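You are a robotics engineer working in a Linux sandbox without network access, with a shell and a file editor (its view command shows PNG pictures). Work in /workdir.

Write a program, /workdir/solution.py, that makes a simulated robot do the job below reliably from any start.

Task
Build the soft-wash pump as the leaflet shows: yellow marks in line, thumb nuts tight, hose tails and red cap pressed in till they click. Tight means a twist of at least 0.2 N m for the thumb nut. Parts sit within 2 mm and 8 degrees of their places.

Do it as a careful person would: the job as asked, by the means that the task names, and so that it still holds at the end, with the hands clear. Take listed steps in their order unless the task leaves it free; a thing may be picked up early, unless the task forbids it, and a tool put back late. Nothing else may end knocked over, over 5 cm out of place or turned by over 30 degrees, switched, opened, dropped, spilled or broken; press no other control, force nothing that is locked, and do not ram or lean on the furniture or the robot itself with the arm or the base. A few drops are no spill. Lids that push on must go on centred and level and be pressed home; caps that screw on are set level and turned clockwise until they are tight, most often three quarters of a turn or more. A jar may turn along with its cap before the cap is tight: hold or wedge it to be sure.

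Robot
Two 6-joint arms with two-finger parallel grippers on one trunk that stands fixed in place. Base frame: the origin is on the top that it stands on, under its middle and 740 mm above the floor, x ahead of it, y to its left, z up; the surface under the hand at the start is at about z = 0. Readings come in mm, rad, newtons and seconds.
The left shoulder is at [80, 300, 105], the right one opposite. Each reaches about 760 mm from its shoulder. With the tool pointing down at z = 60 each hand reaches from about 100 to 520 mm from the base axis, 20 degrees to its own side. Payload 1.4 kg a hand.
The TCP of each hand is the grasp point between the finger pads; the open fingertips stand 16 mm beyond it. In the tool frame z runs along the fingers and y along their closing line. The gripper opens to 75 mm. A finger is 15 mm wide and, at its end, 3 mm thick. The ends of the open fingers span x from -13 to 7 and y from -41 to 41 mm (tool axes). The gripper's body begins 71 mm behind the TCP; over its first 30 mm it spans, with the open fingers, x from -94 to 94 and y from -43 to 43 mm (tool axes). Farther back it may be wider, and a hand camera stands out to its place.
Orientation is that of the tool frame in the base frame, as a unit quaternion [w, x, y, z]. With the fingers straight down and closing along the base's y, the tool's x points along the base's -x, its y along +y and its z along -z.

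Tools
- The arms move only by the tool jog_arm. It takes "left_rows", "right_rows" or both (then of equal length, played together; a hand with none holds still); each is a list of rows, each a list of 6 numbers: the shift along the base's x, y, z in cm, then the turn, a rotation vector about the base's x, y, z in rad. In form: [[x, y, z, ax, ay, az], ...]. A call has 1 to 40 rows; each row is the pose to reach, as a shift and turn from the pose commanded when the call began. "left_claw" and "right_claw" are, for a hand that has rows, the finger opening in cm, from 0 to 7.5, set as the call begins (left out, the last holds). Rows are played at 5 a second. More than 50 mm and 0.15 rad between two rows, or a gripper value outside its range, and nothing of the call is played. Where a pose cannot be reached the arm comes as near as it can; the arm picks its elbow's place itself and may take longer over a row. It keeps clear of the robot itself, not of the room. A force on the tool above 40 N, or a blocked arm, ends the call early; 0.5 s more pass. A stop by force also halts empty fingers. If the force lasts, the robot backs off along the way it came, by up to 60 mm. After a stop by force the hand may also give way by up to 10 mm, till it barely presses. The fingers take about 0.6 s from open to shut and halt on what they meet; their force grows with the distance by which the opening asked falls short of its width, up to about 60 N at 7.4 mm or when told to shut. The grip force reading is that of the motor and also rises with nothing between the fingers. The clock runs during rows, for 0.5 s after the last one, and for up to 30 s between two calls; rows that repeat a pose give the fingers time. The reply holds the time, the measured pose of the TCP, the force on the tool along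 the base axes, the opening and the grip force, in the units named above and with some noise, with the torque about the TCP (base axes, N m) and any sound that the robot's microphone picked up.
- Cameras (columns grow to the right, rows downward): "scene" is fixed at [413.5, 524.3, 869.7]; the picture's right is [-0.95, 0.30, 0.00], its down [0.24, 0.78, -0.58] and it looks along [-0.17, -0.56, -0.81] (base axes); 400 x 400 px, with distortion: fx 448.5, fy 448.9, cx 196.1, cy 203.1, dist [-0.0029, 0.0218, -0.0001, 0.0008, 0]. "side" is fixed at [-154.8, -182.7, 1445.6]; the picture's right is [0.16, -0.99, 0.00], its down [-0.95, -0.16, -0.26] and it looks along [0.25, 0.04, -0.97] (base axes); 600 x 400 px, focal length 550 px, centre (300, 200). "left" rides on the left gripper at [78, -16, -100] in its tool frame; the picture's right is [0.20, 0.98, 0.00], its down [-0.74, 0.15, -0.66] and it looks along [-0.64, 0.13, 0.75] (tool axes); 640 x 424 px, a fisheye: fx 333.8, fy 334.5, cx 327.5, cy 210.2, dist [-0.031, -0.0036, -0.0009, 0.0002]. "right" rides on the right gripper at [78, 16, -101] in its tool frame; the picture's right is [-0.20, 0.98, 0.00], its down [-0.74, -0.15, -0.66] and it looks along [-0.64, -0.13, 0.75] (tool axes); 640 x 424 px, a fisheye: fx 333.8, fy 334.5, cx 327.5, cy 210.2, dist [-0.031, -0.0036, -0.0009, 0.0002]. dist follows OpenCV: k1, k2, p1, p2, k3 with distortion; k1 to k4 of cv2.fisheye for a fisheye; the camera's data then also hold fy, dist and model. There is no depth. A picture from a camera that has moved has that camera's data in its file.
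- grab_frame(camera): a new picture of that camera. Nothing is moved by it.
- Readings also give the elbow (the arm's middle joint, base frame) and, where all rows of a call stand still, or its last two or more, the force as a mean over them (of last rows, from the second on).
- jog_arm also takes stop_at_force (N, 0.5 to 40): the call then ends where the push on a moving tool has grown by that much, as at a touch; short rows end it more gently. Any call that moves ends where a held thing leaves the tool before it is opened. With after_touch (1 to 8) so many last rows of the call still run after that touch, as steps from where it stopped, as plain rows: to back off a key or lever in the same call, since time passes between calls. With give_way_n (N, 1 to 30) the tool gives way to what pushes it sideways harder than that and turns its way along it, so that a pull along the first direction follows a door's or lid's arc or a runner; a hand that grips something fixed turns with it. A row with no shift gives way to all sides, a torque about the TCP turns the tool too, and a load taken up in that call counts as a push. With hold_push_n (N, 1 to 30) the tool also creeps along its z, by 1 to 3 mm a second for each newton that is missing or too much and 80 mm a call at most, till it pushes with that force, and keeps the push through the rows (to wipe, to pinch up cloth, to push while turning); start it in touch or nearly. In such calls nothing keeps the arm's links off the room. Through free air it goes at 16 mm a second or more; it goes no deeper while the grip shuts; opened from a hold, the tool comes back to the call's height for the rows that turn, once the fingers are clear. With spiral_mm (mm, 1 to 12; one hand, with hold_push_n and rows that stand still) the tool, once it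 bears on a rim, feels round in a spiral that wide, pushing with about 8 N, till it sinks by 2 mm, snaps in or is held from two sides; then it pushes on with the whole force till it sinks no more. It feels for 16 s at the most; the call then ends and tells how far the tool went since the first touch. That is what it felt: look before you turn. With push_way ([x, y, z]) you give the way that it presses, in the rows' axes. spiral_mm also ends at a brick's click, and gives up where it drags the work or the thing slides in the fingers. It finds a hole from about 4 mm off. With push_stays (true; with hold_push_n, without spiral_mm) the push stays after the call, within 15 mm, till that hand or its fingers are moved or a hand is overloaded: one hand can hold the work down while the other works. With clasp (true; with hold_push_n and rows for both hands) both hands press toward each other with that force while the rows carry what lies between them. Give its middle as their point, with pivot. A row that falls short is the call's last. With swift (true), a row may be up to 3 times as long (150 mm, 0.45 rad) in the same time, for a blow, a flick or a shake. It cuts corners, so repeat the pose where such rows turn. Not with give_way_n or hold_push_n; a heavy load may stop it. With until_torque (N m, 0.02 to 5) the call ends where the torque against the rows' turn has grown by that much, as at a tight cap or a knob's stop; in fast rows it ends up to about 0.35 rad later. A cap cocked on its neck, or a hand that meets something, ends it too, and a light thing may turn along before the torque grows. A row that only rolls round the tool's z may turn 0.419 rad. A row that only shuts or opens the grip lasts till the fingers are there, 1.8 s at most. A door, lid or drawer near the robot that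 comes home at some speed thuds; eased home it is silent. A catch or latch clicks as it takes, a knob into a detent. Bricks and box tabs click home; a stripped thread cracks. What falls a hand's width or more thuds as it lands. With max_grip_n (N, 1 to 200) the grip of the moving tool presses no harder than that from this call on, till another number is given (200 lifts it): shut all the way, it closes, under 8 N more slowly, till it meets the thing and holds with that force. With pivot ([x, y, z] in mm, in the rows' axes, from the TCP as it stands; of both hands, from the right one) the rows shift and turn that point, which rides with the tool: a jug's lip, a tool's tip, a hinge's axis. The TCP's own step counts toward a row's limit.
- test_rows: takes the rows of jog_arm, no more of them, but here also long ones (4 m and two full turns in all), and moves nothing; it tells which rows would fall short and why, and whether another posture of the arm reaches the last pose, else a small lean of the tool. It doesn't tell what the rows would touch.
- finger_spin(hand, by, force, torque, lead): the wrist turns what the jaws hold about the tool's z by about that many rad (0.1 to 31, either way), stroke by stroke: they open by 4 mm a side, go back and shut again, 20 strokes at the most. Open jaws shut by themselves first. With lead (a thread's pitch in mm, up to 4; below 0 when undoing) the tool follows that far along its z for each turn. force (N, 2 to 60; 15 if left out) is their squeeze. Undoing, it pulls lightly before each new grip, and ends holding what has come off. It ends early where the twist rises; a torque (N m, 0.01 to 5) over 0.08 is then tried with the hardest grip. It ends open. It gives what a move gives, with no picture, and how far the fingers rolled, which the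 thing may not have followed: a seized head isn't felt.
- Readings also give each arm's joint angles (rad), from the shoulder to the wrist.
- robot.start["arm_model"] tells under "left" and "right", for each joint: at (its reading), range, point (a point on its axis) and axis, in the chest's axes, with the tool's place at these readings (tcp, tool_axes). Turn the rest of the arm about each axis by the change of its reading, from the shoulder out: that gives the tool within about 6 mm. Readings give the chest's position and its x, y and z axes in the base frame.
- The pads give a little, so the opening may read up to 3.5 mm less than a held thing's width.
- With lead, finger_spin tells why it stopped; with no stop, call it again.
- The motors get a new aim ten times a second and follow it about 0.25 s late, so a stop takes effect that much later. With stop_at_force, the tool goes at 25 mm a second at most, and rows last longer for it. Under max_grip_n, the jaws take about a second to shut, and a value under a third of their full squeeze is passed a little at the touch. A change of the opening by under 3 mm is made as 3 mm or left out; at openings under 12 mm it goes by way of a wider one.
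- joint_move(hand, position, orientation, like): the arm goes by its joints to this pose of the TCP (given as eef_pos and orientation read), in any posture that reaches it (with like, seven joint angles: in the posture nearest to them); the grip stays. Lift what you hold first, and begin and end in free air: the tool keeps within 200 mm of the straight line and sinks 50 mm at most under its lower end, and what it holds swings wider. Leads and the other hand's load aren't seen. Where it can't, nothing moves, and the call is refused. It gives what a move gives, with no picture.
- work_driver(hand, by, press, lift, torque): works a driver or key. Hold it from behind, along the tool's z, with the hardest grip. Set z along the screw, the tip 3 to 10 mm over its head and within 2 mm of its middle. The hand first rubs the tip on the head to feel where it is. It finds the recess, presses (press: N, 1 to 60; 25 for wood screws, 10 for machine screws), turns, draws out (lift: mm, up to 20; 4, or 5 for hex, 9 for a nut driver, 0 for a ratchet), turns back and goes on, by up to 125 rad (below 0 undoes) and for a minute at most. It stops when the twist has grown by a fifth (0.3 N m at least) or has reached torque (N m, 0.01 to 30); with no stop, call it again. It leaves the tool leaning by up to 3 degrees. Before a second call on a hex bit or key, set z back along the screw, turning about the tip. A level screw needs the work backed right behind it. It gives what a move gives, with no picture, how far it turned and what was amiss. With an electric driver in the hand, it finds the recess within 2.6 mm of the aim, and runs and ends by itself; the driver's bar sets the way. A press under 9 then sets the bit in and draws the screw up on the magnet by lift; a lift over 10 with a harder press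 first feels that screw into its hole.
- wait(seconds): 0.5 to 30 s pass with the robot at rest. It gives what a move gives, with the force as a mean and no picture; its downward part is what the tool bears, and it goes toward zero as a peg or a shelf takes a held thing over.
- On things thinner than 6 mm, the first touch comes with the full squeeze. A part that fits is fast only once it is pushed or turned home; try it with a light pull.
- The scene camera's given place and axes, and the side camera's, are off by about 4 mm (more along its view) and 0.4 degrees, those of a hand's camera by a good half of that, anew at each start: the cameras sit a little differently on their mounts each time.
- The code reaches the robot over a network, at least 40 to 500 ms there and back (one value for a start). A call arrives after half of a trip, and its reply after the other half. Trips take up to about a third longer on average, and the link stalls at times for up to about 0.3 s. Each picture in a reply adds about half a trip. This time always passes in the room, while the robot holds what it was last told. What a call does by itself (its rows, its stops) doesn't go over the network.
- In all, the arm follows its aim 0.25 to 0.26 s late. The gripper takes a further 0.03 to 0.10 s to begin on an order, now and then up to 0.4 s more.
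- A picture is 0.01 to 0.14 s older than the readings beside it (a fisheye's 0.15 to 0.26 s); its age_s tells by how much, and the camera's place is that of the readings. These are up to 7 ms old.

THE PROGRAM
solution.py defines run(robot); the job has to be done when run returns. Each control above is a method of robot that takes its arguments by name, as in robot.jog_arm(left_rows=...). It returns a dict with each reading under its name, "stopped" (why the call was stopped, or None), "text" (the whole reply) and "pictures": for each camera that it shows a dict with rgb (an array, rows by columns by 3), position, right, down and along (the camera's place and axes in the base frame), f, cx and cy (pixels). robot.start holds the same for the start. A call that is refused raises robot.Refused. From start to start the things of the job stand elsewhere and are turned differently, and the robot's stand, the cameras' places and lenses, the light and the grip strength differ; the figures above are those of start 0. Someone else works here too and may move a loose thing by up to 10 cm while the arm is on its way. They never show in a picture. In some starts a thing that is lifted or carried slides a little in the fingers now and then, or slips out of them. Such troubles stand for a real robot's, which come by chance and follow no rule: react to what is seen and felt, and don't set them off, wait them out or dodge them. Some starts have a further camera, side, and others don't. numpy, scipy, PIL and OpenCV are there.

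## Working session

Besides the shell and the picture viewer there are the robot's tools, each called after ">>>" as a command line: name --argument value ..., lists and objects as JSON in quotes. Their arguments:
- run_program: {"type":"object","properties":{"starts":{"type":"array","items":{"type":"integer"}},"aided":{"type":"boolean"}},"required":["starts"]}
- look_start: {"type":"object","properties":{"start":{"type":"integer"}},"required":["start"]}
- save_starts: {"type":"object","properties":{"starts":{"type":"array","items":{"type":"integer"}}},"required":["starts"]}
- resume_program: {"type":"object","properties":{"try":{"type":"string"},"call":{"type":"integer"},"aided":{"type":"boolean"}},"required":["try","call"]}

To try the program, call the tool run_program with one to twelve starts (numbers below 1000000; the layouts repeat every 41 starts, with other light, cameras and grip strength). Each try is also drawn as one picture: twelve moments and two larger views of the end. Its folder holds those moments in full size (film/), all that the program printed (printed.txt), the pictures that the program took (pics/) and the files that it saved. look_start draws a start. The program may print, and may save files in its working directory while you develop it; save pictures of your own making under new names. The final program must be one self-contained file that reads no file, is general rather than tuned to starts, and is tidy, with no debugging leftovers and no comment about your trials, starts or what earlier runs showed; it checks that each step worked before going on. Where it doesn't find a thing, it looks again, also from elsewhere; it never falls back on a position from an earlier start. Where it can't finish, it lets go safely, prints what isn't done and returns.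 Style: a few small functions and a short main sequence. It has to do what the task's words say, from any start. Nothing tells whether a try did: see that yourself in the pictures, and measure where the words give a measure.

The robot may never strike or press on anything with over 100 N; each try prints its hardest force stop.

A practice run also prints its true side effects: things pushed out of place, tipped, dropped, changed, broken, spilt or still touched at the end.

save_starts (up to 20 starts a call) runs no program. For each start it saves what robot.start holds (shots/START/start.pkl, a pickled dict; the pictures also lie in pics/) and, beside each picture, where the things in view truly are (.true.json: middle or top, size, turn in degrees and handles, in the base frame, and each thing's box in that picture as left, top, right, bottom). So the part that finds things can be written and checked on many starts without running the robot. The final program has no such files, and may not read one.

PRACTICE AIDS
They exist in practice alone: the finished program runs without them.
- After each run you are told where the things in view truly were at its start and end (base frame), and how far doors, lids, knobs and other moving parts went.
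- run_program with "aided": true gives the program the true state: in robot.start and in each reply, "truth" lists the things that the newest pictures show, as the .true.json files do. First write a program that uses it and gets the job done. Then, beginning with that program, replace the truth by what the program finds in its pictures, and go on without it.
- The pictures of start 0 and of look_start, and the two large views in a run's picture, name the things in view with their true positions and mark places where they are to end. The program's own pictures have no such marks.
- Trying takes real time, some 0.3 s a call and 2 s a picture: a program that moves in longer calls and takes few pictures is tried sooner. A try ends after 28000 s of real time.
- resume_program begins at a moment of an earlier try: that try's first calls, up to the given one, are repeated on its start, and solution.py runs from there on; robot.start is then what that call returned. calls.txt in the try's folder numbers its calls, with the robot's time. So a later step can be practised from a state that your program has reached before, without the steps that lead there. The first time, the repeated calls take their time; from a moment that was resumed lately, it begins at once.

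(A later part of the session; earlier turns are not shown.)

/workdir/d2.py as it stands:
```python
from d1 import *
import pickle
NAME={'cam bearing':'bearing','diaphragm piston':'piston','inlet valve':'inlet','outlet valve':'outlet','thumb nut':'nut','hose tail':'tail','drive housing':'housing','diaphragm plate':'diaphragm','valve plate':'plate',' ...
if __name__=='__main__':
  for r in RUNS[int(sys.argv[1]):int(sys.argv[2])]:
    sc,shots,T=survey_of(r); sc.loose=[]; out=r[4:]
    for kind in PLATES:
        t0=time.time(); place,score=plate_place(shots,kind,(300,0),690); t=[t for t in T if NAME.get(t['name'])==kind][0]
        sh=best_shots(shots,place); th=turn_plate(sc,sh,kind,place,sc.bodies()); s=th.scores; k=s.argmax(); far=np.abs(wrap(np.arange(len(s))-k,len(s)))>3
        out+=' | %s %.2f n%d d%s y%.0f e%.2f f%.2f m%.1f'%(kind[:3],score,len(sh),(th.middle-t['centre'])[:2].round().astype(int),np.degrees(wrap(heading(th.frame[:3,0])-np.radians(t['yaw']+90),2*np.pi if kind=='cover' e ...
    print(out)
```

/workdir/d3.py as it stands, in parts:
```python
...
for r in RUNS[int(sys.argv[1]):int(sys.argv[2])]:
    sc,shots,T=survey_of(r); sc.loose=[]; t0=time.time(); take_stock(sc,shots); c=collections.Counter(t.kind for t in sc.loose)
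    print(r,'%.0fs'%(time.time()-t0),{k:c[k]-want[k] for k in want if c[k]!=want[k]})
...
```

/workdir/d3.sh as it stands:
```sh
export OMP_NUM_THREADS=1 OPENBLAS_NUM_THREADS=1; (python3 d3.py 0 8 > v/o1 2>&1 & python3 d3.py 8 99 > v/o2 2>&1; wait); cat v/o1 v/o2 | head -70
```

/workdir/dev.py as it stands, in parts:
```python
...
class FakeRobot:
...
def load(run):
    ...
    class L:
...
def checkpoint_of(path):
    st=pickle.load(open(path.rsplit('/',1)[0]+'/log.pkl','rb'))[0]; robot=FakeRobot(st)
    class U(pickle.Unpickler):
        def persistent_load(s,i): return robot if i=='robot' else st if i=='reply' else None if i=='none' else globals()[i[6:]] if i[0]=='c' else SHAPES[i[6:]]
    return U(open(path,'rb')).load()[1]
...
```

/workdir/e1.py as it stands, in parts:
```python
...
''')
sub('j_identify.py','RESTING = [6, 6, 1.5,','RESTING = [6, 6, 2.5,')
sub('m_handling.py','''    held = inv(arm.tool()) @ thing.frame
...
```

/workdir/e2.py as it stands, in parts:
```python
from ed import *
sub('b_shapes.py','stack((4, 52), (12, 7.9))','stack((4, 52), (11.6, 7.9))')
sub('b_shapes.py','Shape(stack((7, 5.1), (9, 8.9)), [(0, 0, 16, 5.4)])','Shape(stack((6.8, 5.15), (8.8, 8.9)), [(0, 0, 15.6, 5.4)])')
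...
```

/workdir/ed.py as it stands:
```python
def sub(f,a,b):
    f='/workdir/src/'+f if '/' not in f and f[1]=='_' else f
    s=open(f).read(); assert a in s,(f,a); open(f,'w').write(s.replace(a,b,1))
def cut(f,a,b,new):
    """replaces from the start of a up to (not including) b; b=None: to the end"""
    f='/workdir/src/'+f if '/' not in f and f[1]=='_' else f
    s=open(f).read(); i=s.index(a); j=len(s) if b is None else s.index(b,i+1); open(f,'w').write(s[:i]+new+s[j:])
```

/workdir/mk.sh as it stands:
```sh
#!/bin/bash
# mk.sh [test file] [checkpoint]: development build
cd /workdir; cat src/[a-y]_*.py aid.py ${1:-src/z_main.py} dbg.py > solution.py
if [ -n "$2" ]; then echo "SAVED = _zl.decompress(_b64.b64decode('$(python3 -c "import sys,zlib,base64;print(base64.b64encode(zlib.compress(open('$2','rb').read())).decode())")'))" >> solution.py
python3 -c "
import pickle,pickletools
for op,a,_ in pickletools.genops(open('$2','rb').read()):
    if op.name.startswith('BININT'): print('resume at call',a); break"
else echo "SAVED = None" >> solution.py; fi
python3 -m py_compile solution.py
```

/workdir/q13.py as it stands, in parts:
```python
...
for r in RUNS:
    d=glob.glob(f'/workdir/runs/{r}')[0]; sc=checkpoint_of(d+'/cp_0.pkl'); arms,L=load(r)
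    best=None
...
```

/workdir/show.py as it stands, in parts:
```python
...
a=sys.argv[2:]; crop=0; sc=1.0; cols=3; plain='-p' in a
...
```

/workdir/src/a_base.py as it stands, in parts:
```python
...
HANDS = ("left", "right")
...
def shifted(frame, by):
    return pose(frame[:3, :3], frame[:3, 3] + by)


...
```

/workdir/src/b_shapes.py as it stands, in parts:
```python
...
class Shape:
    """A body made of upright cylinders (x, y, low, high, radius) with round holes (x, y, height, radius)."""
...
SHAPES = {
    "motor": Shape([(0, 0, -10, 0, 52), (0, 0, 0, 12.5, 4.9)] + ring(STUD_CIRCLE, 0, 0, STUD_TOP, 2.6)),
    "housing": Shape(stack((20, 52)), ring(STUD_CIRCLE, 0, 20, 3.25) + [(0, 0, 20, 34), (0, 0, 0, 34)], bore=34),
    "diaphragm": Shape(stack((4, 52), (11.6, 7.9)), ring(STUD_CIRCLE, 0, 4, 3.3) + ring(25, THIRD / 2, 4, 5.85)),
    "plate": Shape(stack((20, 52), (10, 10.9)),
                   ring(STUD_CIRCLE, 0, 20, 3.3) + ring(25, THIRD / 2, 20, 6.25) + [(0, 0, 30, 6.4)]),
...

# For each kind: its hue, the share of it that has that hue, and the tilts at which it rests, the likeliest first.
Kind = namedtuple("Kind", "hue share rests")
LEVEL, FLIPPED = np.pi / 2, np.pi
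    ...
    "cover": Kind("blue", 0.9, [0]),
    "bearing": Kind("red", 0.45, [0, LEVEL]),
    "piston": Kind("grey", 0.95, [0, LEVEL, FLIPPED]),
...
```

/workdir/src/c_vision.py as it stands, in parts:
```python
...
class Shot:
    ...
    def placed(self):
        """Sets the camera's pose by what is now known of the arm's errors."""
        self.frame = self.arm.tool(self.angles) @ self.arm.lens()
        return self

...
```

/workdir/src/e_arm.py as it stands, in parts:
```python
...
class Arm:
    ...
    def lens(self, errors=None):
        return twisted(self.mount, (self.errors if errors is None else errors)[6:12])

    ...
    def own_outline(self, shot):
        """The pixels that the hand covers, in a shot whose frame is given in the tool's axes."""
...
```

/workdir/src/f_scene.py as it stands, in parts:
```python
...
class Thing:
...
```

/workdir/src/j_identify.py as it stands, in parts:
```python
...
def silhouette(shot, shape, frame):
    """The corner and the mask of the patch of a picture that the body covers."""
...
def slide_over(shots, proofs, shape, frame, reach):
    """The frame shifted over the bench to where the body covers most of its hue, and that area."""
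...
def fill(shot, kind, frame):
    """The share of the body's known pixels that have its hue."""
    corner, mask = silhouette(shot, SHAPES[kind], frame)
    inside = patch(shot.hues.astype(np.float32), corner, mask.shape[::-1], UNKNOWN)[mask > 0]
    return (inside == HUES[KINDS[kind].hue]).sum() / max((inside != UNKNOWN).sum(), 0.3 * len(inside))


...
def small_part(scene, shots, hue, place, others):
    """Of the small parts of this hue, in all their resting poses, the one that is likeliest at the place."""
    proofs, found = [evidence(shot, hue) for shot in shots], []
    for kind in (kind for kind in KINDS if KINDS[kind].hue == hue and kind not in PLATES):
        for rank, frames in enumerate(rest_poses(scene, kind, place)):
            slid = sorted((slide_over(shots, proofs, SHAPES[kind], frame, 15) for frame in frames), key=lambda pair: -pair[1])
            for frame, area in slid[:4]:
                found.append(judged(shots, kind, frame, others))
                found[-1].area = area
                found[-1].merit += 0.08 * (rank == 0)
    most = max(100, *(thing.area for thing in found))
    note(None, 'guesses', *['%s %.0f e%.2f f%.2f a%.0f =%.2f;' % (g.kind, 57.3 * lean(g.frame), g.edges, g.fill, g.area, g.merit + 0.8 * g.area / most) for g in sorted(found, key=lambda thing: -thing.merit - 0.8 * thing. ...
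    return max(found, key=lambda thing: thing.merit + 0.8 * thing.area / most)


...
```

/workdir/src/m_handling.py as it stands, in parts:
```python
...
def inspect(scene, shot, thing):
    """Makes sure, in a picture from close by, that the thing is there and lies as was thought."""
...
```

View /workdir/v/a.png

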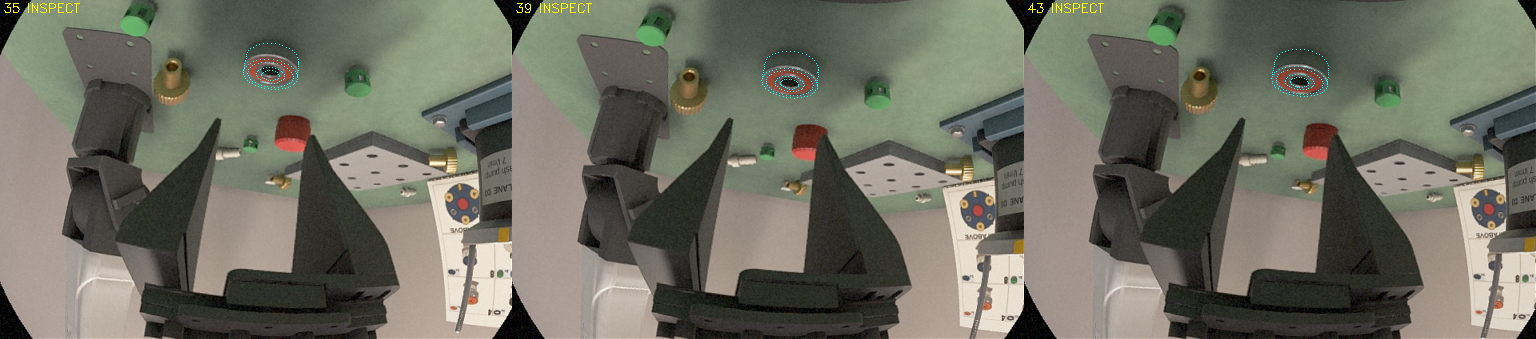

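```bash
cd /workdir && python3 - <<'E'
from ed import *
sub('b_shapes.py','"bearing": Kind("red", 0.45, [0, LEVEL]),','"bearing": Kind("red", 0.65, [0]),')
sub('b_shapes.py','''# For each kind: its hue''','''# The bearing's steel mirrors the mat: only its face has a hue of its own.
COLOURED = dict(SHAPES, bearing=Shape([(0, 0, 11, 12, 13.5)]))

# For each kind: its hue''')
sub('j_identify.py','corner, mask = silhouette(shot, SHAPES[kind], frame)','corner, mask = silhouette(shot, COLOURED[kind], frame)')
sub('j_identify.py','slide_over(shots, proofs, SHAPES[kind], frame, 15)','slide_over(shots, proofs, COLOURED[kind], frame, 15)')
E
cat > d4.py <<'E'
from dev import *
N=[]
def note(s,*a,**k): N.append(' '.join('%.2f'%x if isinstance(x,float) else str(x) for x in a))
import dev; dev.note=note
for r in sys.argv[1:]:
    d=glob.glob(f'/workdir/runs/{r}')[0]; cps=sorted(glob.glob(d+'/cp_*.pkl'))
    if not cps: continue
    sc=checkpoint_of(cps[0]); arms,L=load(r); prev=''
    for i in range(len(L)):
        e=L[i].e; t=e['text'][0] if e['text'] else ''
        if t.startswith(('locate','INSPECT')) and not prev.startswith('locate'):
            s=L[i]; s.arm=sc.arms[HANDS.index(e['h'])]; s.arm.errors=e['errors']; s.others=e['others']; g=s.arm.gap; s.arm.gap=s.gap
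            s.frame=s.arm.lens(); s.masked=s.arm.own_outline(s); s.arm.gap=g; s.placed()
            th=Thing(e['fits'][0][0][0][0],e['fits'][0][1]); th.frame=shifted(th.frame,(4,-3,0)); sc.loose=[th]; N.clear(); t0=time.time()
            try: inspect(sc,s,th); res='ok'
            except Trouble as x: res=str(x)
            print(r[:3],i,res,'%.1fs'%(time.time()-t0),N[-1][8:],'|',N[0][8:].split(';')[1] if len(N)>1 else '')
        prev=t
E
python3 d4.py 020_start1 020_start13 020_start4 02[1-9]_start4 025_start13 030_start4 032_start125 2>&1 | cut -c1-150 | head -80
```

```text
020 34 the bearing is not where it was 0.2s bearing bearing [-4.06  2.76  0.48] 0.38 0.73 0.38 |  cap 90 e0.18 f0.16 a-207 =-1.39
020 42 ok 0.2s housing housing [-4.07  3.02 -2.17] 0.00 0.96 0.63 | 
020 50 ok 0.2s diaphragm diaphragm [-4.01  2.99  1.61] -0.01 0.91 0.97 | 
020 58 ok 0.2s piston piston [-4.24  2.34  1.91] 0.30 0.76 0.97 |  piston 180 e0.61 f0.96 a285 =1.37
020 66 ok 0.2s piston piston [-5.13  2.38  1.82] 0.37 0.84 0.95 |  piston 180 e0.69 f0.95 a285 =1.44
020 74 ok 0.2s piston piston [-5.27  3.85  1.57] 0.35 0.84 0.97 |  piston 180 e0.63 f0.97 a300 =1.39
020 82 ok 0.2s plate plate [-4.04  2.96 -0.38] -0.01 0.87 1.00 | 
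020 90 ok 0.1s inlet inlet [-4.01  2.97 -0.74] 0.43 0.84 0.91 |  inlet 90 e0.51 f0.90 a228 =1.29
020 98 ok 0.1s inlet inlet [-4.15  3.15 -1.24] 0.39 0.86 0.87 |  inlet 90 e0.60 f0.90 a219 =1.39
020 106 ok 0.1s inlet inlet [-4.72  3.04 -0.78] 0.47 0.76 0.93 |  inlet 90 e0.47 f0.94 a242 =1.24
020 116 ok 0.1s outlet outlet [-4.15  3.08 -1.3 ] 0.56 0.85 0.93 |  outlet 90 e0.50 f0.90 a252 =1.27
020 124 ok 0.3s cover cover [-4.06  3.01 -0.54] -0.01 0.82 0.94 | 
020 128 ok 0.3s cover cover [-4.03  2.9   0.71] -0.02 0.76 0.92 | 
020 138 ok 0.2s nut nut [-4.02  2.91 -1.76] 0.06 0.89 0.96 |  nut 71 e0.46 f0.91 a586 =1.21
020 142 the nut lies otherwise than was thought 0.2s nut nut [-3.5   4.4  -5.01] 19.41 0.58 0.71 |  nut 90 e0.54 f0.70 a383 =1.36
020 35 ok 0.2s bearing bearing [-4.13  2.97  1.48] 0.63 0.70 0.42 |  cap 0 e0.54 f0.20 a-173 =-0.75
020 44 ok 0.2s housing housing [-4.    3.08 -5.34] -0.01 0.97 0.77 | 
020 56 ok 0.2s diaphragm diaphragm [-4.08  3.04 -3.  ] 0.02 0.89 0.97 | 
020 64 ok 0.2s piston piston [-5.3   2.31 -0.08] 0.27 0.81 0.98 |  piston 90 e0.57 f0.98 a310 =1.36
020 72 ok 0.2s piston piston [-4.24  4.91 -1.02] 0.38 0.82 0.99 |  piston 90 e0.57 f0.99 a311 =1.35
020 80 ok 0.2s piston piston [-4.11  2.99  0.32] 0.39 0.78 0.95 |  piston 180 e0.62 f0.93 a284 =1.36
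020 88 ok 0.2s plate plate [-4.13  3.06 -0.83] 0.02 0.87 1.00 | 
020 96 ok 0.1s inlet inlet [-3.97  3.07 -0.67] 0.23 0.69 0.86 |  inlet 90 e0.64 f0.89 a196 =1.43
020 104 ok 0.1s inlet inlet [-3.84  2.56 -1.08] 0.38 0.75 0.87 |  inlet 90 e0.56 f0.88 a219 =1.36
020 112 ok 0.1s inlet inlet [-3.54  3.49 -1.89] 0.36 0.76 0.86 |  inlet 90 e0.70 f0.89 a206 =1.50
020 121 ok 0.1s outlet outlet [-4.22  2.93 -0.22] 0.30 0.76 0.92 |  outlet 90 e0.63 f0.95 a251 =1.43
020 129 ok 0.3s cover cover [-8.12  3.04  3.41] -3.41 0.76 0.93 | 
020 32 ok 0.2s bearing bearing [-3.13  2.2   0.14] 0.78 0.76 0.50 |  cap 90 e0.29 f0.19 a-133 =-0.85
020 40 ok 0.2s housing housing [-4.03  3.02  0.04] -0.02 0.97 0.71 | 
020 48 ok 0.2s diaphragm diaphragm [-4.03  2.98  4.66] 0.02 0.89 0.97 | 
020 56 ok 0.2s piston piston [-3.98  3.    2.94] 0.19 0.89 0.97 |  piston 180 e0.71 f0.96 a290 =1.49
020 64 ok 0.2s piston piston [-4.73  1.68  0.03] 0.20 0.84 0.98 |  piston 90 e0.57 f0.98 a300 =1.35
020 73 ok 0.2s piston piston [-5.25  2.67 -0.98] 0.17 0.77 0.99 |  piston 90 e0.59 f0.97 a309 =1.37
020 81 ok 0.2s plate plate [-3.93  2.97 -0.47] -0.02 0.90 1.00 | 
020 89 ok 0.1s inlet inlet [-3.15  2.59 -1.57] 0.44 0.68 0.84 |  inlet 90 e0.46 f0.92 a210 =1.26
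020 98 ok 0.1s inlet inlet [-3.84  2.8   0.08] 0.43 0.86 0.88 |  inlet 90 e0.71 f0.90 a223 =1.51
020 106 ok 0.1s inlet inlet [-3.46  2.09 -0.51] 0.40 0.85 0.84 |  inlet 90 e0.67 f0.88 a206 =1.45
020 115 ok 0.1s outlet outlet [-3.74  2.54 -0.79] 0.34 0.83 0.91 |  outlet 90 e0.65 f0.93 a252 =1.45
020 123 ok 0.3s cover cover [-4.17  2.93  3.02] 0.00 0.70 0.95 | 
020 127 ok 0.3s cover cover [-4.12  3.08  1.89] -0.00 0.73 0.60 | 
020 135 ok 0.2s nut nut [-4.06  2.99  1.6 ] 0.70 0.78 0.85 |  nut 71 e0.51 f0.77 a553 =1.28
030 0 ok 0.4s tail tail [-3.39  4.48 -2.51] 3.79 0.49 0.94 |  tail 98 e0.52 f0.96 a364 =1.27
030 10 the tail lies otherwise than was thought 0.4s tail tail [-10.1    8.68   1.85] 113.47 0.66 1.00 |  tail 98 e0.46 f0.85 a391 =1.29
032 35 the bearing is not where it was 0.2s bearing bearing [-11.46   5.1    0.  ] 0.00 0.74 0.32 |  cap 90 e0.32 f0.11 a-276 =-2.31
032 39 the bearing is not where it was 0.2s bearing bearing [-4.01  3.    0.  ] 0.00 0.66 0.32 |  cap 90 e0.37 f0.11 a-308 =-2.10
032 43 the bearing is not where it was 0.2s bearing bearing [-3.88  2.98  0.  ] 0.00 0.72 0.32 |  cap 90 e0.32 f0.11 a-310 =-2.13
032 47 the bearing is not where it was 0.2s bearing bearing [-4.09  3.02  0.  ] 0.00 0.68 0.33 |  cap 90 e0.36 f0.11 a-309 =-2.16
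032 51 the bearing is not where it was 0.2s bearing bearing [-3.98  3.    0.  ] 0.00 0.71 0.31 |  cap 90 e0.28 f0.11 a-314 =-2.20
032 56 the bearing is not where it was 0.2s bearing bearing [-7.03  3.47  0.  ] 0.00 0.71 0.32 |  cap 90 e0.31 f0.10 a-303 =-2.12
032 60 the bearing is not where it was 0.2s bearing bearing [-4.1  3.   0. ] 0.00 0.74 0.34 |  cap 90 e0.29 f0.11 a-304 =-2.04
032 64 the bearing is not where it was 0.2s bearing bearing [-4.3   3.02  0.  ] 0.00 0.69 0.33 |  cap 90 e0.32 f0.11 a-321 =-2.16
032 68 the bearing is not where it was 0.2s bearing bearing [-3.78  2.97  0.  ] 0.00 0.68 0.32 |  cap 90 e0.24 f0.10 a-337 =-2.48
032 72 the bearing is not where it was 0.2s bearing bearing [-4.    3.01  0.  ] 0.00 0.71 0.31 |  cap 90 e0.35 f0.11 a-318 =-2.22
```

```bash
cd /workdir && sed -i 's/"bearing": Kind("red", 0.65/"bearing": Kind("red", 0.44/' src/b_shapes.py && ./mk.sh && (sed -i 's/take_stock(sc,shots); c=/take_stock(sc,shots); c=/' d3.py; sed -i 's/turn_plate(sc,sh/turn_plate(sh/' d2.py; bash d3.sh)
```

```text
031_start0 11s {}
    BAD [ 287 -479] nut 90 z13 e0.57 f0.76 a529 ('diaphragm piston', 0)
031_start2 14s {}
031_start3 11s {}
    BAD [409  -4] piston 0 z8 e0.80 f0.85 a259 ('diaphragm piston', 180)
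031_start5 11s {}
031_start6 10s {}
031_start7 14s {}
031_start8 14s {}
031_start9 11s {}
031_start10 10s {}
031_start11 13s {}
031_start12 16s {'tail': -1}
031_start14 11s {}
020_start1 10s {}
020_start4 11s {}
020_start13 14s {}
```

>>> run_program --starts '[127,125]'

```text
start 127: the program ran to its end; ended at 1436 s after 636 calls; force stops 0; side effects: none; picture: runs/033_start127/film.png
truly, at the start (base frame, mm): cam bearing middle [243.0, 98.0, 6.0], turned -16.0 degrees; drive housing middle [197.0, 423.0, 10.0], turned 74.0 degrees; diaphragm plate middle [375.0, 534.0, 8.0], turned 111.0 degrees; diaphragm piston middle [472.0, 50.0, 8.0], turned -144.0 degrees; diaphragm piston middle [143.0, 223.0, 8.0], turned 22.0 degrees; inlet valve middle [228.0, -142.0, 8.0], turned 132.0 degrees; diaphragm piston middle [252.0, 272.0, 8.0], turned 180.0 degrees; inlet valve middle [183.0, 83.0, 8.0], turned 35.0 degrees; valve plate middle [360.0, 381.0, 15.0], turned -103.0 degrees; outlet valve middle [343.0, -183.0, 8.0], turned -44.0 degrees; pump cover middle [601.0, 462.0, 22.0], turned 92.0 degrees; thumb nut middle [497.0, -125.0, 13.0], turned -162.0 degrees; thumb nut middle [166.0, 173.0, 13.0], turned 41.0 degrees; thumb nut middle [102.0, 115.0, 13.0], turned -70.0 degrees; hose tail middle [465.0, 116.0, 8.0], turned -128.0 degrees; hose tail middle [114.0, -5.0, 8.0], turned -37.0 degrees
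truly, at the end (base frame, mm): cam bearing middle [355.0, 185.0, 108.0], turned -23.0 degrees; drive housing middle [356.0, 185.0, 112.0], turned -90.0 degrees; diaphragm plate middle [356.0, 185.0, 130.0], turned 30.0 degrees; diaphragm piston middle [331.0, 184.0, 127.0], turned -145.0 degrees; inlet valve middle [369.0, 206.0, 148.0], turned 134.0 degrees; diaphragm piston middle [369.0, 206.0, 127.0], turned -21.0 degrees; inlet valve middle [369.0, 163.0, 148.0], turned 162.0 degrees; diaphragm piston middle [369.0, 163.0, 127.0], turned 160.0 degrees; inlet valve middle [331.0, 184.0, 148.0], turned 74.0 degrees; valve plate middle [356.0, 185.0, 141.0], turned -90.0 degrees; outlet valve middle [356.0, 184.0, 158.0], turned -7.0 degrees; pump cover middle [601.0, 462.0, 22.0], turned 92.0 degrees; thumb nut middle [497.0, -125.0, 13.0], turned -162.0 degrees; thumb nut middle [166.0, 173.0, 13.0], turned 41.0 degrees; thumb nut middle [102.0, 115.0, 13.0], turned -70.0 degrees; hose tail middle [465.0, 116.0, 8.0], turned -128.0 degrees
Trying again: the diaphragm is not where it was
Trying again: the cover is not where it was
Trying again: the cover is not where it was
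Trying again: the cover is not where it was
Trying again: the cover is not where it was
Trying again: the cover is not where it was
Trying again: the cover is not where it was
Trying again: the cover lies otherwise than was thought
Trying again: the cover is not where it was
Trying again: the cover lies otherwise than was thought
Trying again: the cover is not where it was
Stopped, as the cover failed too often. Not done: cover, nut, nut, nut, cap, tail, tail

start 125: the program ran to its end; ended at 2510 s after 878 calls; force stops 0; side effects: none; picture: runs/033_start125/film.png
truly, at the start (base frame, mm): cam bearing middle [422.0, -403.0, 6.0], turned 145.0 degrees; drive housing middle [115.0, 104.0, 10.0], turned -78.0 degrees; diaphragm plate middle [200.0, 284.0, 8.0], turned -1.0 degrees; diaphragm piston middle [175.0, -310.0, 8.0], turned 103.0 degrees; inlet valve middle [250.0, -124.0, 8.0], turned -9.0 degrees; diaphragm piston middle [176.0, -23.0, 8.0], turned -99.0 degrees; inlet valve middle [135.0, -62.0, 8.0], turned 176.0 degrees; diaphragm piston middle [179.0, -153.0, 8.0], turned 41.0 degrees; inlet valve middle [273.0, -82.0, 8.0], turned -128.0 degrees; valve plate middle [394.0, 148.0, 15.0], turned -77.0 degrees; outlet valve middle [484.0, -56.0, 8.0], turned -59.0 degrees; pump cover middle [482.0, 331.0, 22.0], turned -15.0 degrees; thumb nut middle [264.0, 80.0, 13.0], turned 63.0 degrees; thumb nut middle [237.0, -10.0, 13.0], turned -153.0 degrees; thumb nut middle [487.0, -326.0, 13.0], turned 133.0 degrees; hose tail middle [441.0, -1.0, 8.0], turned 4.0 degrees
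truly, at the end (base frame, mm): cam bearing middle [355.0, -15.0, 108.0], turned -152.0 degrees; drive housing middle [355.0, -14.0, 112.0], turned 29.0 degrees; diaphragm plate middle [355.0, -14.0, 130.0], turned -91.0 degrees; diaphragm piston middle [368.0, 8.0, 127.0], turned 122.0 degrees; inlet valve middle [368.0, 8.0, 148.0], turned 1.0 degrees; diaphragm piston middle [330.0, -13.0, 127.0], turned -143.0 degrees; inlet valve middle [330.0, -13.0, 148.0], turned 134.0 degrees; diaphragm piston middle [367.0, -36.0, 127.0], turned 68.0 degrees; inlet valve middle [367.0, -36.0, 148.0], turned -140.0 degrees; valve plate middle [355.0, -14.0, 141.0], turned -91.0 degrees; pump cover middle [355.0, -14.0, 168.0], turned -91.0 degrees; thumb nut middle [333.0, -52.0, 180.0], turned 28.0 degrees; thumb nut middle [334.0, 23.0, 180.0], turned 27.0 degrees; thumb nut middle [398.0, -16.0, 180.0], turned 161.0 degrees; hose tail middle [441.0, -1.0, 8.0], turned 4.0 degrees; hose tail middle [334.0, -371.0, 8.0], turned 117.0 degrees
Trying again: the cap did not click
Trying again: the cap did not click
Trying again: the cap did not click
Stopped, as the cap failed too often. Not done: cap, tail, tail
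```

```bash
cd /workdir; grep -h "INSPECT cover\|INSPECT diaph\|TROUBLE\|FOUND cover\|PLAN cover\|SEATED" runs/033_start127/notes.txt | cut -c1-150 | head -48; echo; grep "SEATED" runs/033_start125/notes.txt| cut -c1-100;  sed -n '/PLAN cap/,$p' runs/033_start125/notes.txt | grep -v "miss\|stops so\|guesses" | cut -c1-150 | head -48
```

```text
c110 FOUND cover [608.7 455.2  22. ] 0.00 0.79 0.90
c145 #42 SEATED bearing -0.4/0.77 1.7/0.52 6.4/0.48 10.1/0.34
c179 #50 SEATED housing -0.1/0.93 -0.0/0.93 5.8/0.24 9.7/0.25
c185 #51 INSPECT diaphragm diaphragm [15.4 17.2  0. ] -53.22 0.13 0.22
c185 TROUBLE the diaphragm is not where it was
c202 #55 INSPECT diaphragm diaphragm [-2.3 -0.1  0. ] 0.39 0.88 0.97
c228 #62 SEATED diaphragm 0.4/0.87 0.5/0.88 5.2/0.32 10.3/0.29
c258 #70 SEATED piston 0.5/0.74 0.6/0.74 4.9/0.32 9.4/0.34
c284 #78 SEATED piston 0.3/0.79 0.4/0.77 4.2/0.29 9.8/0.27
c314 #86 SEATED piston 0.6/0.84 0.7/0.84 6.0/0.29 9.2/0.44
c349 #95 SEATED plate 0.0/0.86 0.1/0.86 4.9/0.32 10.3/0.33
c377 #103 SEATED inlet -0.1/0.86 2.7/0.47 5.4/0.39 9.4/0.40
c407 #111 SEATED inlet -0.0/0.87 0.0/0.87 5.0/0.50 10.3/0.33
c433 #119 SEATED inlet 0.3/0.85 0.4/0.85 6.0/0.31 9.7/0.31
c472 #129 SEATED outlet -0.1/0.64 2.6/0.39 5.7/0.34 10.3/0.50
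c473 PLAN cover left [608.7 455.2  22. ] 0.60 [195.  45.   0.] 9.84
c478 #130 INSPECT cover cover [-11.3  -4.4   0. ] -2.23 0.30 0.89
c478 TROUBLE the cover is not where it was
c492 FOUND cover [609.3 454.4  22. ] 0.00 0.82 0.92
c493 PLAN cover left [609.3 454.4  22. ] 0.60 [195.  45.   0.] 9.84
c498 #135 INSPECT cover cover [-9.4 -0.9  0. ] 118.80 0.28 0.81
c498 TROUBLE the cover is not where it was
c512 FOUND cover [608.5 455.   22. ] 0.00 0.80 0.93
c513 PLAN cover left [608.5 455.   22. ] 0.60 [195.  45.   0.] 9.84
c518 #140 INSPECT cover cover [-7.5 -1.1  0. ] 119.69 0.25 0.82
c518 TROUBLE the cover is not where it was
c532 FOUND cover [608.6 454.8  22. ] 0.00 0.83 0.92
c533 PLAN cover left [608.6 454.8  22. ] 0.60 [195.  45.   0.] 9.84
c538 #145 INSPECT cover cover [-7.8 -1.   0. ] 114.86 0.25 0.81
c538 TROUBLE the cover is not where it was
c552 FOUND cover [608.  454.4  22. ] 0.00 0.83 0.93
c553 PLAN cover left [608.  454.4  22. ] 0.60 [195.  45.   0.] 9.83
c558 #150 INSPECT cover cover [-6.8 -0.4  0. ] 119.14 0.27 0.82
c558 TROUBLE the cover is not where it was
c572 FOUND cover [608.3 455.7  22. ] 0.00 0.82 0.93
c573 PLAN cover left [608.3 455.7  22. ] 0.60 [195.  45.   0.] 9.84
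c578 #155 INSPECT cover cover [-9.7 -1.5  0. ] 2.03 0.33 0.89
c578 TROUBLE the cover is not where it was
c592 FOUND cover [608.1 455.4  22. ] 0.00 0.81 0.93
c593 PLAN cover left [608.1 455.4  22. ] 0.60 [195.  45.   0.] 9.84
c598 #160 INSPECT cover cover [-3.1 -2.   0. ] -121.94 0.43 0.91
c598 TROUBLE the cover lies otherwise than was thought
c601 PLAN cover left [605.  453.4  22. ] 0.70 None 3.03
c606 #161 INSPECT cover cover [-7.4 -0.1  0. ] -2.54 0.30 0.87
c606 TROUBLE the cover is not where it was
c617 FOUND cover [608.8 453.   22. ] 0.00 0.84 0.92
c618 PLAN cover left [608.8 453.   22. ] 0.60 [195.  45.   0.] 9.84
c623 #165 INSPECT cover cover [-3.2  2.4  0. ] 122.32 0.35 0.88

c156 #43 SEATED bearing -0.3/0.76 2.9/0.45 6.3/0.38 11.5/0.31
c204 #54 SEATED housing 0.1/0.95 0.1/0.95 4.9/0.28 10.3/0.26
c233 #62 SEATED diaphragm 0.2/0.91 0.3/0.91 4.5/0.40 10.6/0.26
c265 #71 SEATED piston 0.0/0.79 2.5/0.39 6.0/0.35 9.7/0.30
c293 #79 SEATED piston 0.3/0.80 0.4/0.80 4.1/0.37 9.3/0.42
c320 #87 SEATED piston 0.3/0.82 0.4/0.82 5.3/0.27 10.6/0.37
c355 #95 SEATED plate -0.0/0.94 2.6/0.45 5.3/0.37 9.7/0.28
c383 #103 SEATED inlet 0.1/0.95 0.2/0.95 5.7/0.52 9.7/0.46
c410 #111 SEATED inlet 0.3/0.95 0.3/0.92 5.2/0.45 9.8/0.41
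c441 #120 SEATED inlet 0.0/0.82 2.4/0.47 5.2/0.42 9.6/0.43
c476 #129 SEATED outlet 0.1/0.92 2.8/0.44 6.0/0.37 9.7/0.41
c506 #137 SEATED cover -0.2/0.76 0.5/0.66 6.0/0.30 9.5/0.33
c535 #146 SEATED nut 0.0/0.00 1.8/0.50 6.0/0.00 10.0/0.05
c618 #158 SEATED nut -0.2/0.89 -0.1/0.90 5.6/0.36 11.9/0.41
c697 #169 SEATED nut 0.4/0.70 3.4/0.47 6.2/0.29 9.7/0.29
c789 #180 SEATED cap 1.5/0.64 1.9/0.52 6.3/0.36 10.8/0.37
c759 PLAN cap right [ 225.2 -362.8   11.8] 0.50 None 1.34
c765 #172 INSPECT cap cap [ 3.8 -2.5  0. ] 0.00 0.68 0.65
c765 #172 locate cap [-0.1 -0.2 -3.  -1.  -1.8  2.1] sh 0.73/92
c768 #173 locate cap [-0.3  1.7  2.  -1.2 -0.4 -5.6] sh 0.61/182
c772 #174 locate cap [ 0.  -0.1  0.5 -0.8 -0.5 -1.2] sh 0.53/274
c773 gap 30.20 31.60 59.00
c775 #175 held [-0.6  0.1 -0.1 -0.1  0.4  0.1] sh 0.82/55 sh 0.82/55
c775 best tool 0.22
c778 #176 held [-0.  -0.   0.2 -0.1  0.5  0.1] sh 0.77/56 sh 0.77/56
c778 #176 pump [-1.5  1.1 -0.9  0.3  1.  -0.9] sh 0.67/597
c778 #176 OFFSET cap [ 0.6 -1.2  4.5] [-1.   0.8 90.9] [-0.3 -0.2 -0.6]
c781 #177 pump [-1.3  0.7 -0.7  0.2  0.7 -1. ] sh 0.63/598
c781 #177 OFFSET cap [-1.3  0.7  6.5] [ 0.  -0.3 91. ] [1.8 2.4 2.1]
c781 CHECKPOINT hover16
c782 peck [ 1.1 -0.3 -0.9] [-0.6 -0.4  0. ] [-0.6 -0.2  1.2]
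c783 #178 pump [-0.5  0.3 -0.9  0.2  0.4 -1. ] sh 0.68/583
c783 #178 OFFSET cap [ 0.9  0.4 -0.7] [ 0.3 -1.  91.1] [-0.6 -0.2  1.2]
c783 touch [-0.6 -0.4  0.6]
c784 peck [ 1.6  1.1 -3.2] [-0.1 -0.3  0. ] [3.3 3.3 3.2]
c786 #179 pump [-0.9  0.2 -0.5  0.2  0.5 -1. ] sh 0.67/584
c786 #179 OFFSET cap [ 2.   1.6 -6.9] [ 0.1 -1.2 91. ] [3.1 3.1 4.5]
c789 #180 pump [-1.4  0.5 -1.3  0.3  1.2 -1.1] sh 0.65/655
c789 #180 SEATED cap 1.5/0.64 1.9/0.52 6.3/0.36 10.8/0.37
c789 press plan 7.33 89
c789 PRESS left 0.50
c795 #181 pump [-2.4  1.3  0.7  0.3  0.8 -0.8] sh 0.59/591
c797   ! heard: snap
c798 #182 pump [-0.4  1.7  0.5  0.5 -0.  -1. ] sh 0.60/704
c803 press 4.00 [-1.4  1.4 -3.8  0.2  0.5  0. ] [ 1.7 -2.   8. ] 0.00
c804 press 7.00 [-1.8  1.2 -4.7  0.2  0.5 -0.1] [-0.5  2.1  5.7] 0.00
c805 press 10.00 [-1.8  1.6 -5.5  0.1  0.4 -0.1] [-1.4  1.5  7.8] 0.00
c806 press 13.00 [-2.   1.6 -6.2  0.   0.5 -0.2] [-0.8  3.  10.9] 0.00
c807 press 16.00 [-2.5  1.6 -7.  -0.   0.4 -0.2] [-0.7  0.4 15.9] 0.00
c808 press 19.00 [-3.1  2.4 -8.1  0.3  0.7 -0.2] [-3.9  4.2 15.4] 0.00
c809 press 22.00 [ -3.3   3.5 -10.1   0.4   1.1  -0.1] [-2.7  3.2 19.2] 0.00
c810 press 25.00 [ -3.7   2.4 -14.1   0.7   1.3  -0.3] [-0.7  0.9 23.4] 0.00
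c811 press 28.00 [ -3.9   2.4 -16.    0.2   0.9  -0.3] [-1.7  1.5 27. ] 0.00
c814 TROUBLE the cap did not click
c816 press plan 7.33 89
c816 PRESS left 0.50
c821 #183 pump [-1.9  1.6  1.   0.3  0.8 -0.6] sh 0.58/616
c824 #184 pump [-1.2  1.   0.7  0.4  0.1 -1.1] sh 0.57/686
c829 press 4.00 [-2.3  3.5 -3.6  1.1  1.1  0.2] [ 1.  -1.3  4.8] 0.00
c830 press 7.00 [-3.1  3.2 -4.6  0.7  0.7  0. ] [-1.   2.   4.8] 0.00
c831 press 10.00 [-3.   3.1 -5.4  0.6  0.7  0.1] [ 0.9 -1.3 10.9] 0.00
c832 press 13.00 [-3.5  3.1 -6.   0.7  0.7  0. ] [-0.4  1.2 12.9] 0.00
c833 press 16.00 [-4.2  3.  -6.7  0.7  0.7 -0.1] [ 0.1  0.7 16.1] 0.00
c834 press 19.00 [-4.6  3.3 -7.7  0.8  0.9 -0.2] [-0.6  2.4 18.1] 0.00
```

```bash
cd /workdir && python3 show.py 033_start127 130 135 161 -s 0.8 && cp v/a.png v/b.png && python3 show.py 033_start125 180 181 182 183 184 186 -s 0.8 && python3 -c "
import cv2,numpy as np;cv2.imwrite('/workdir/v/a.png',np.vstack([cv2.imread('/workdir/v/b.png'),cv2.imread('/workdir/v/a.png')]))"
```

```text
(no output)
```

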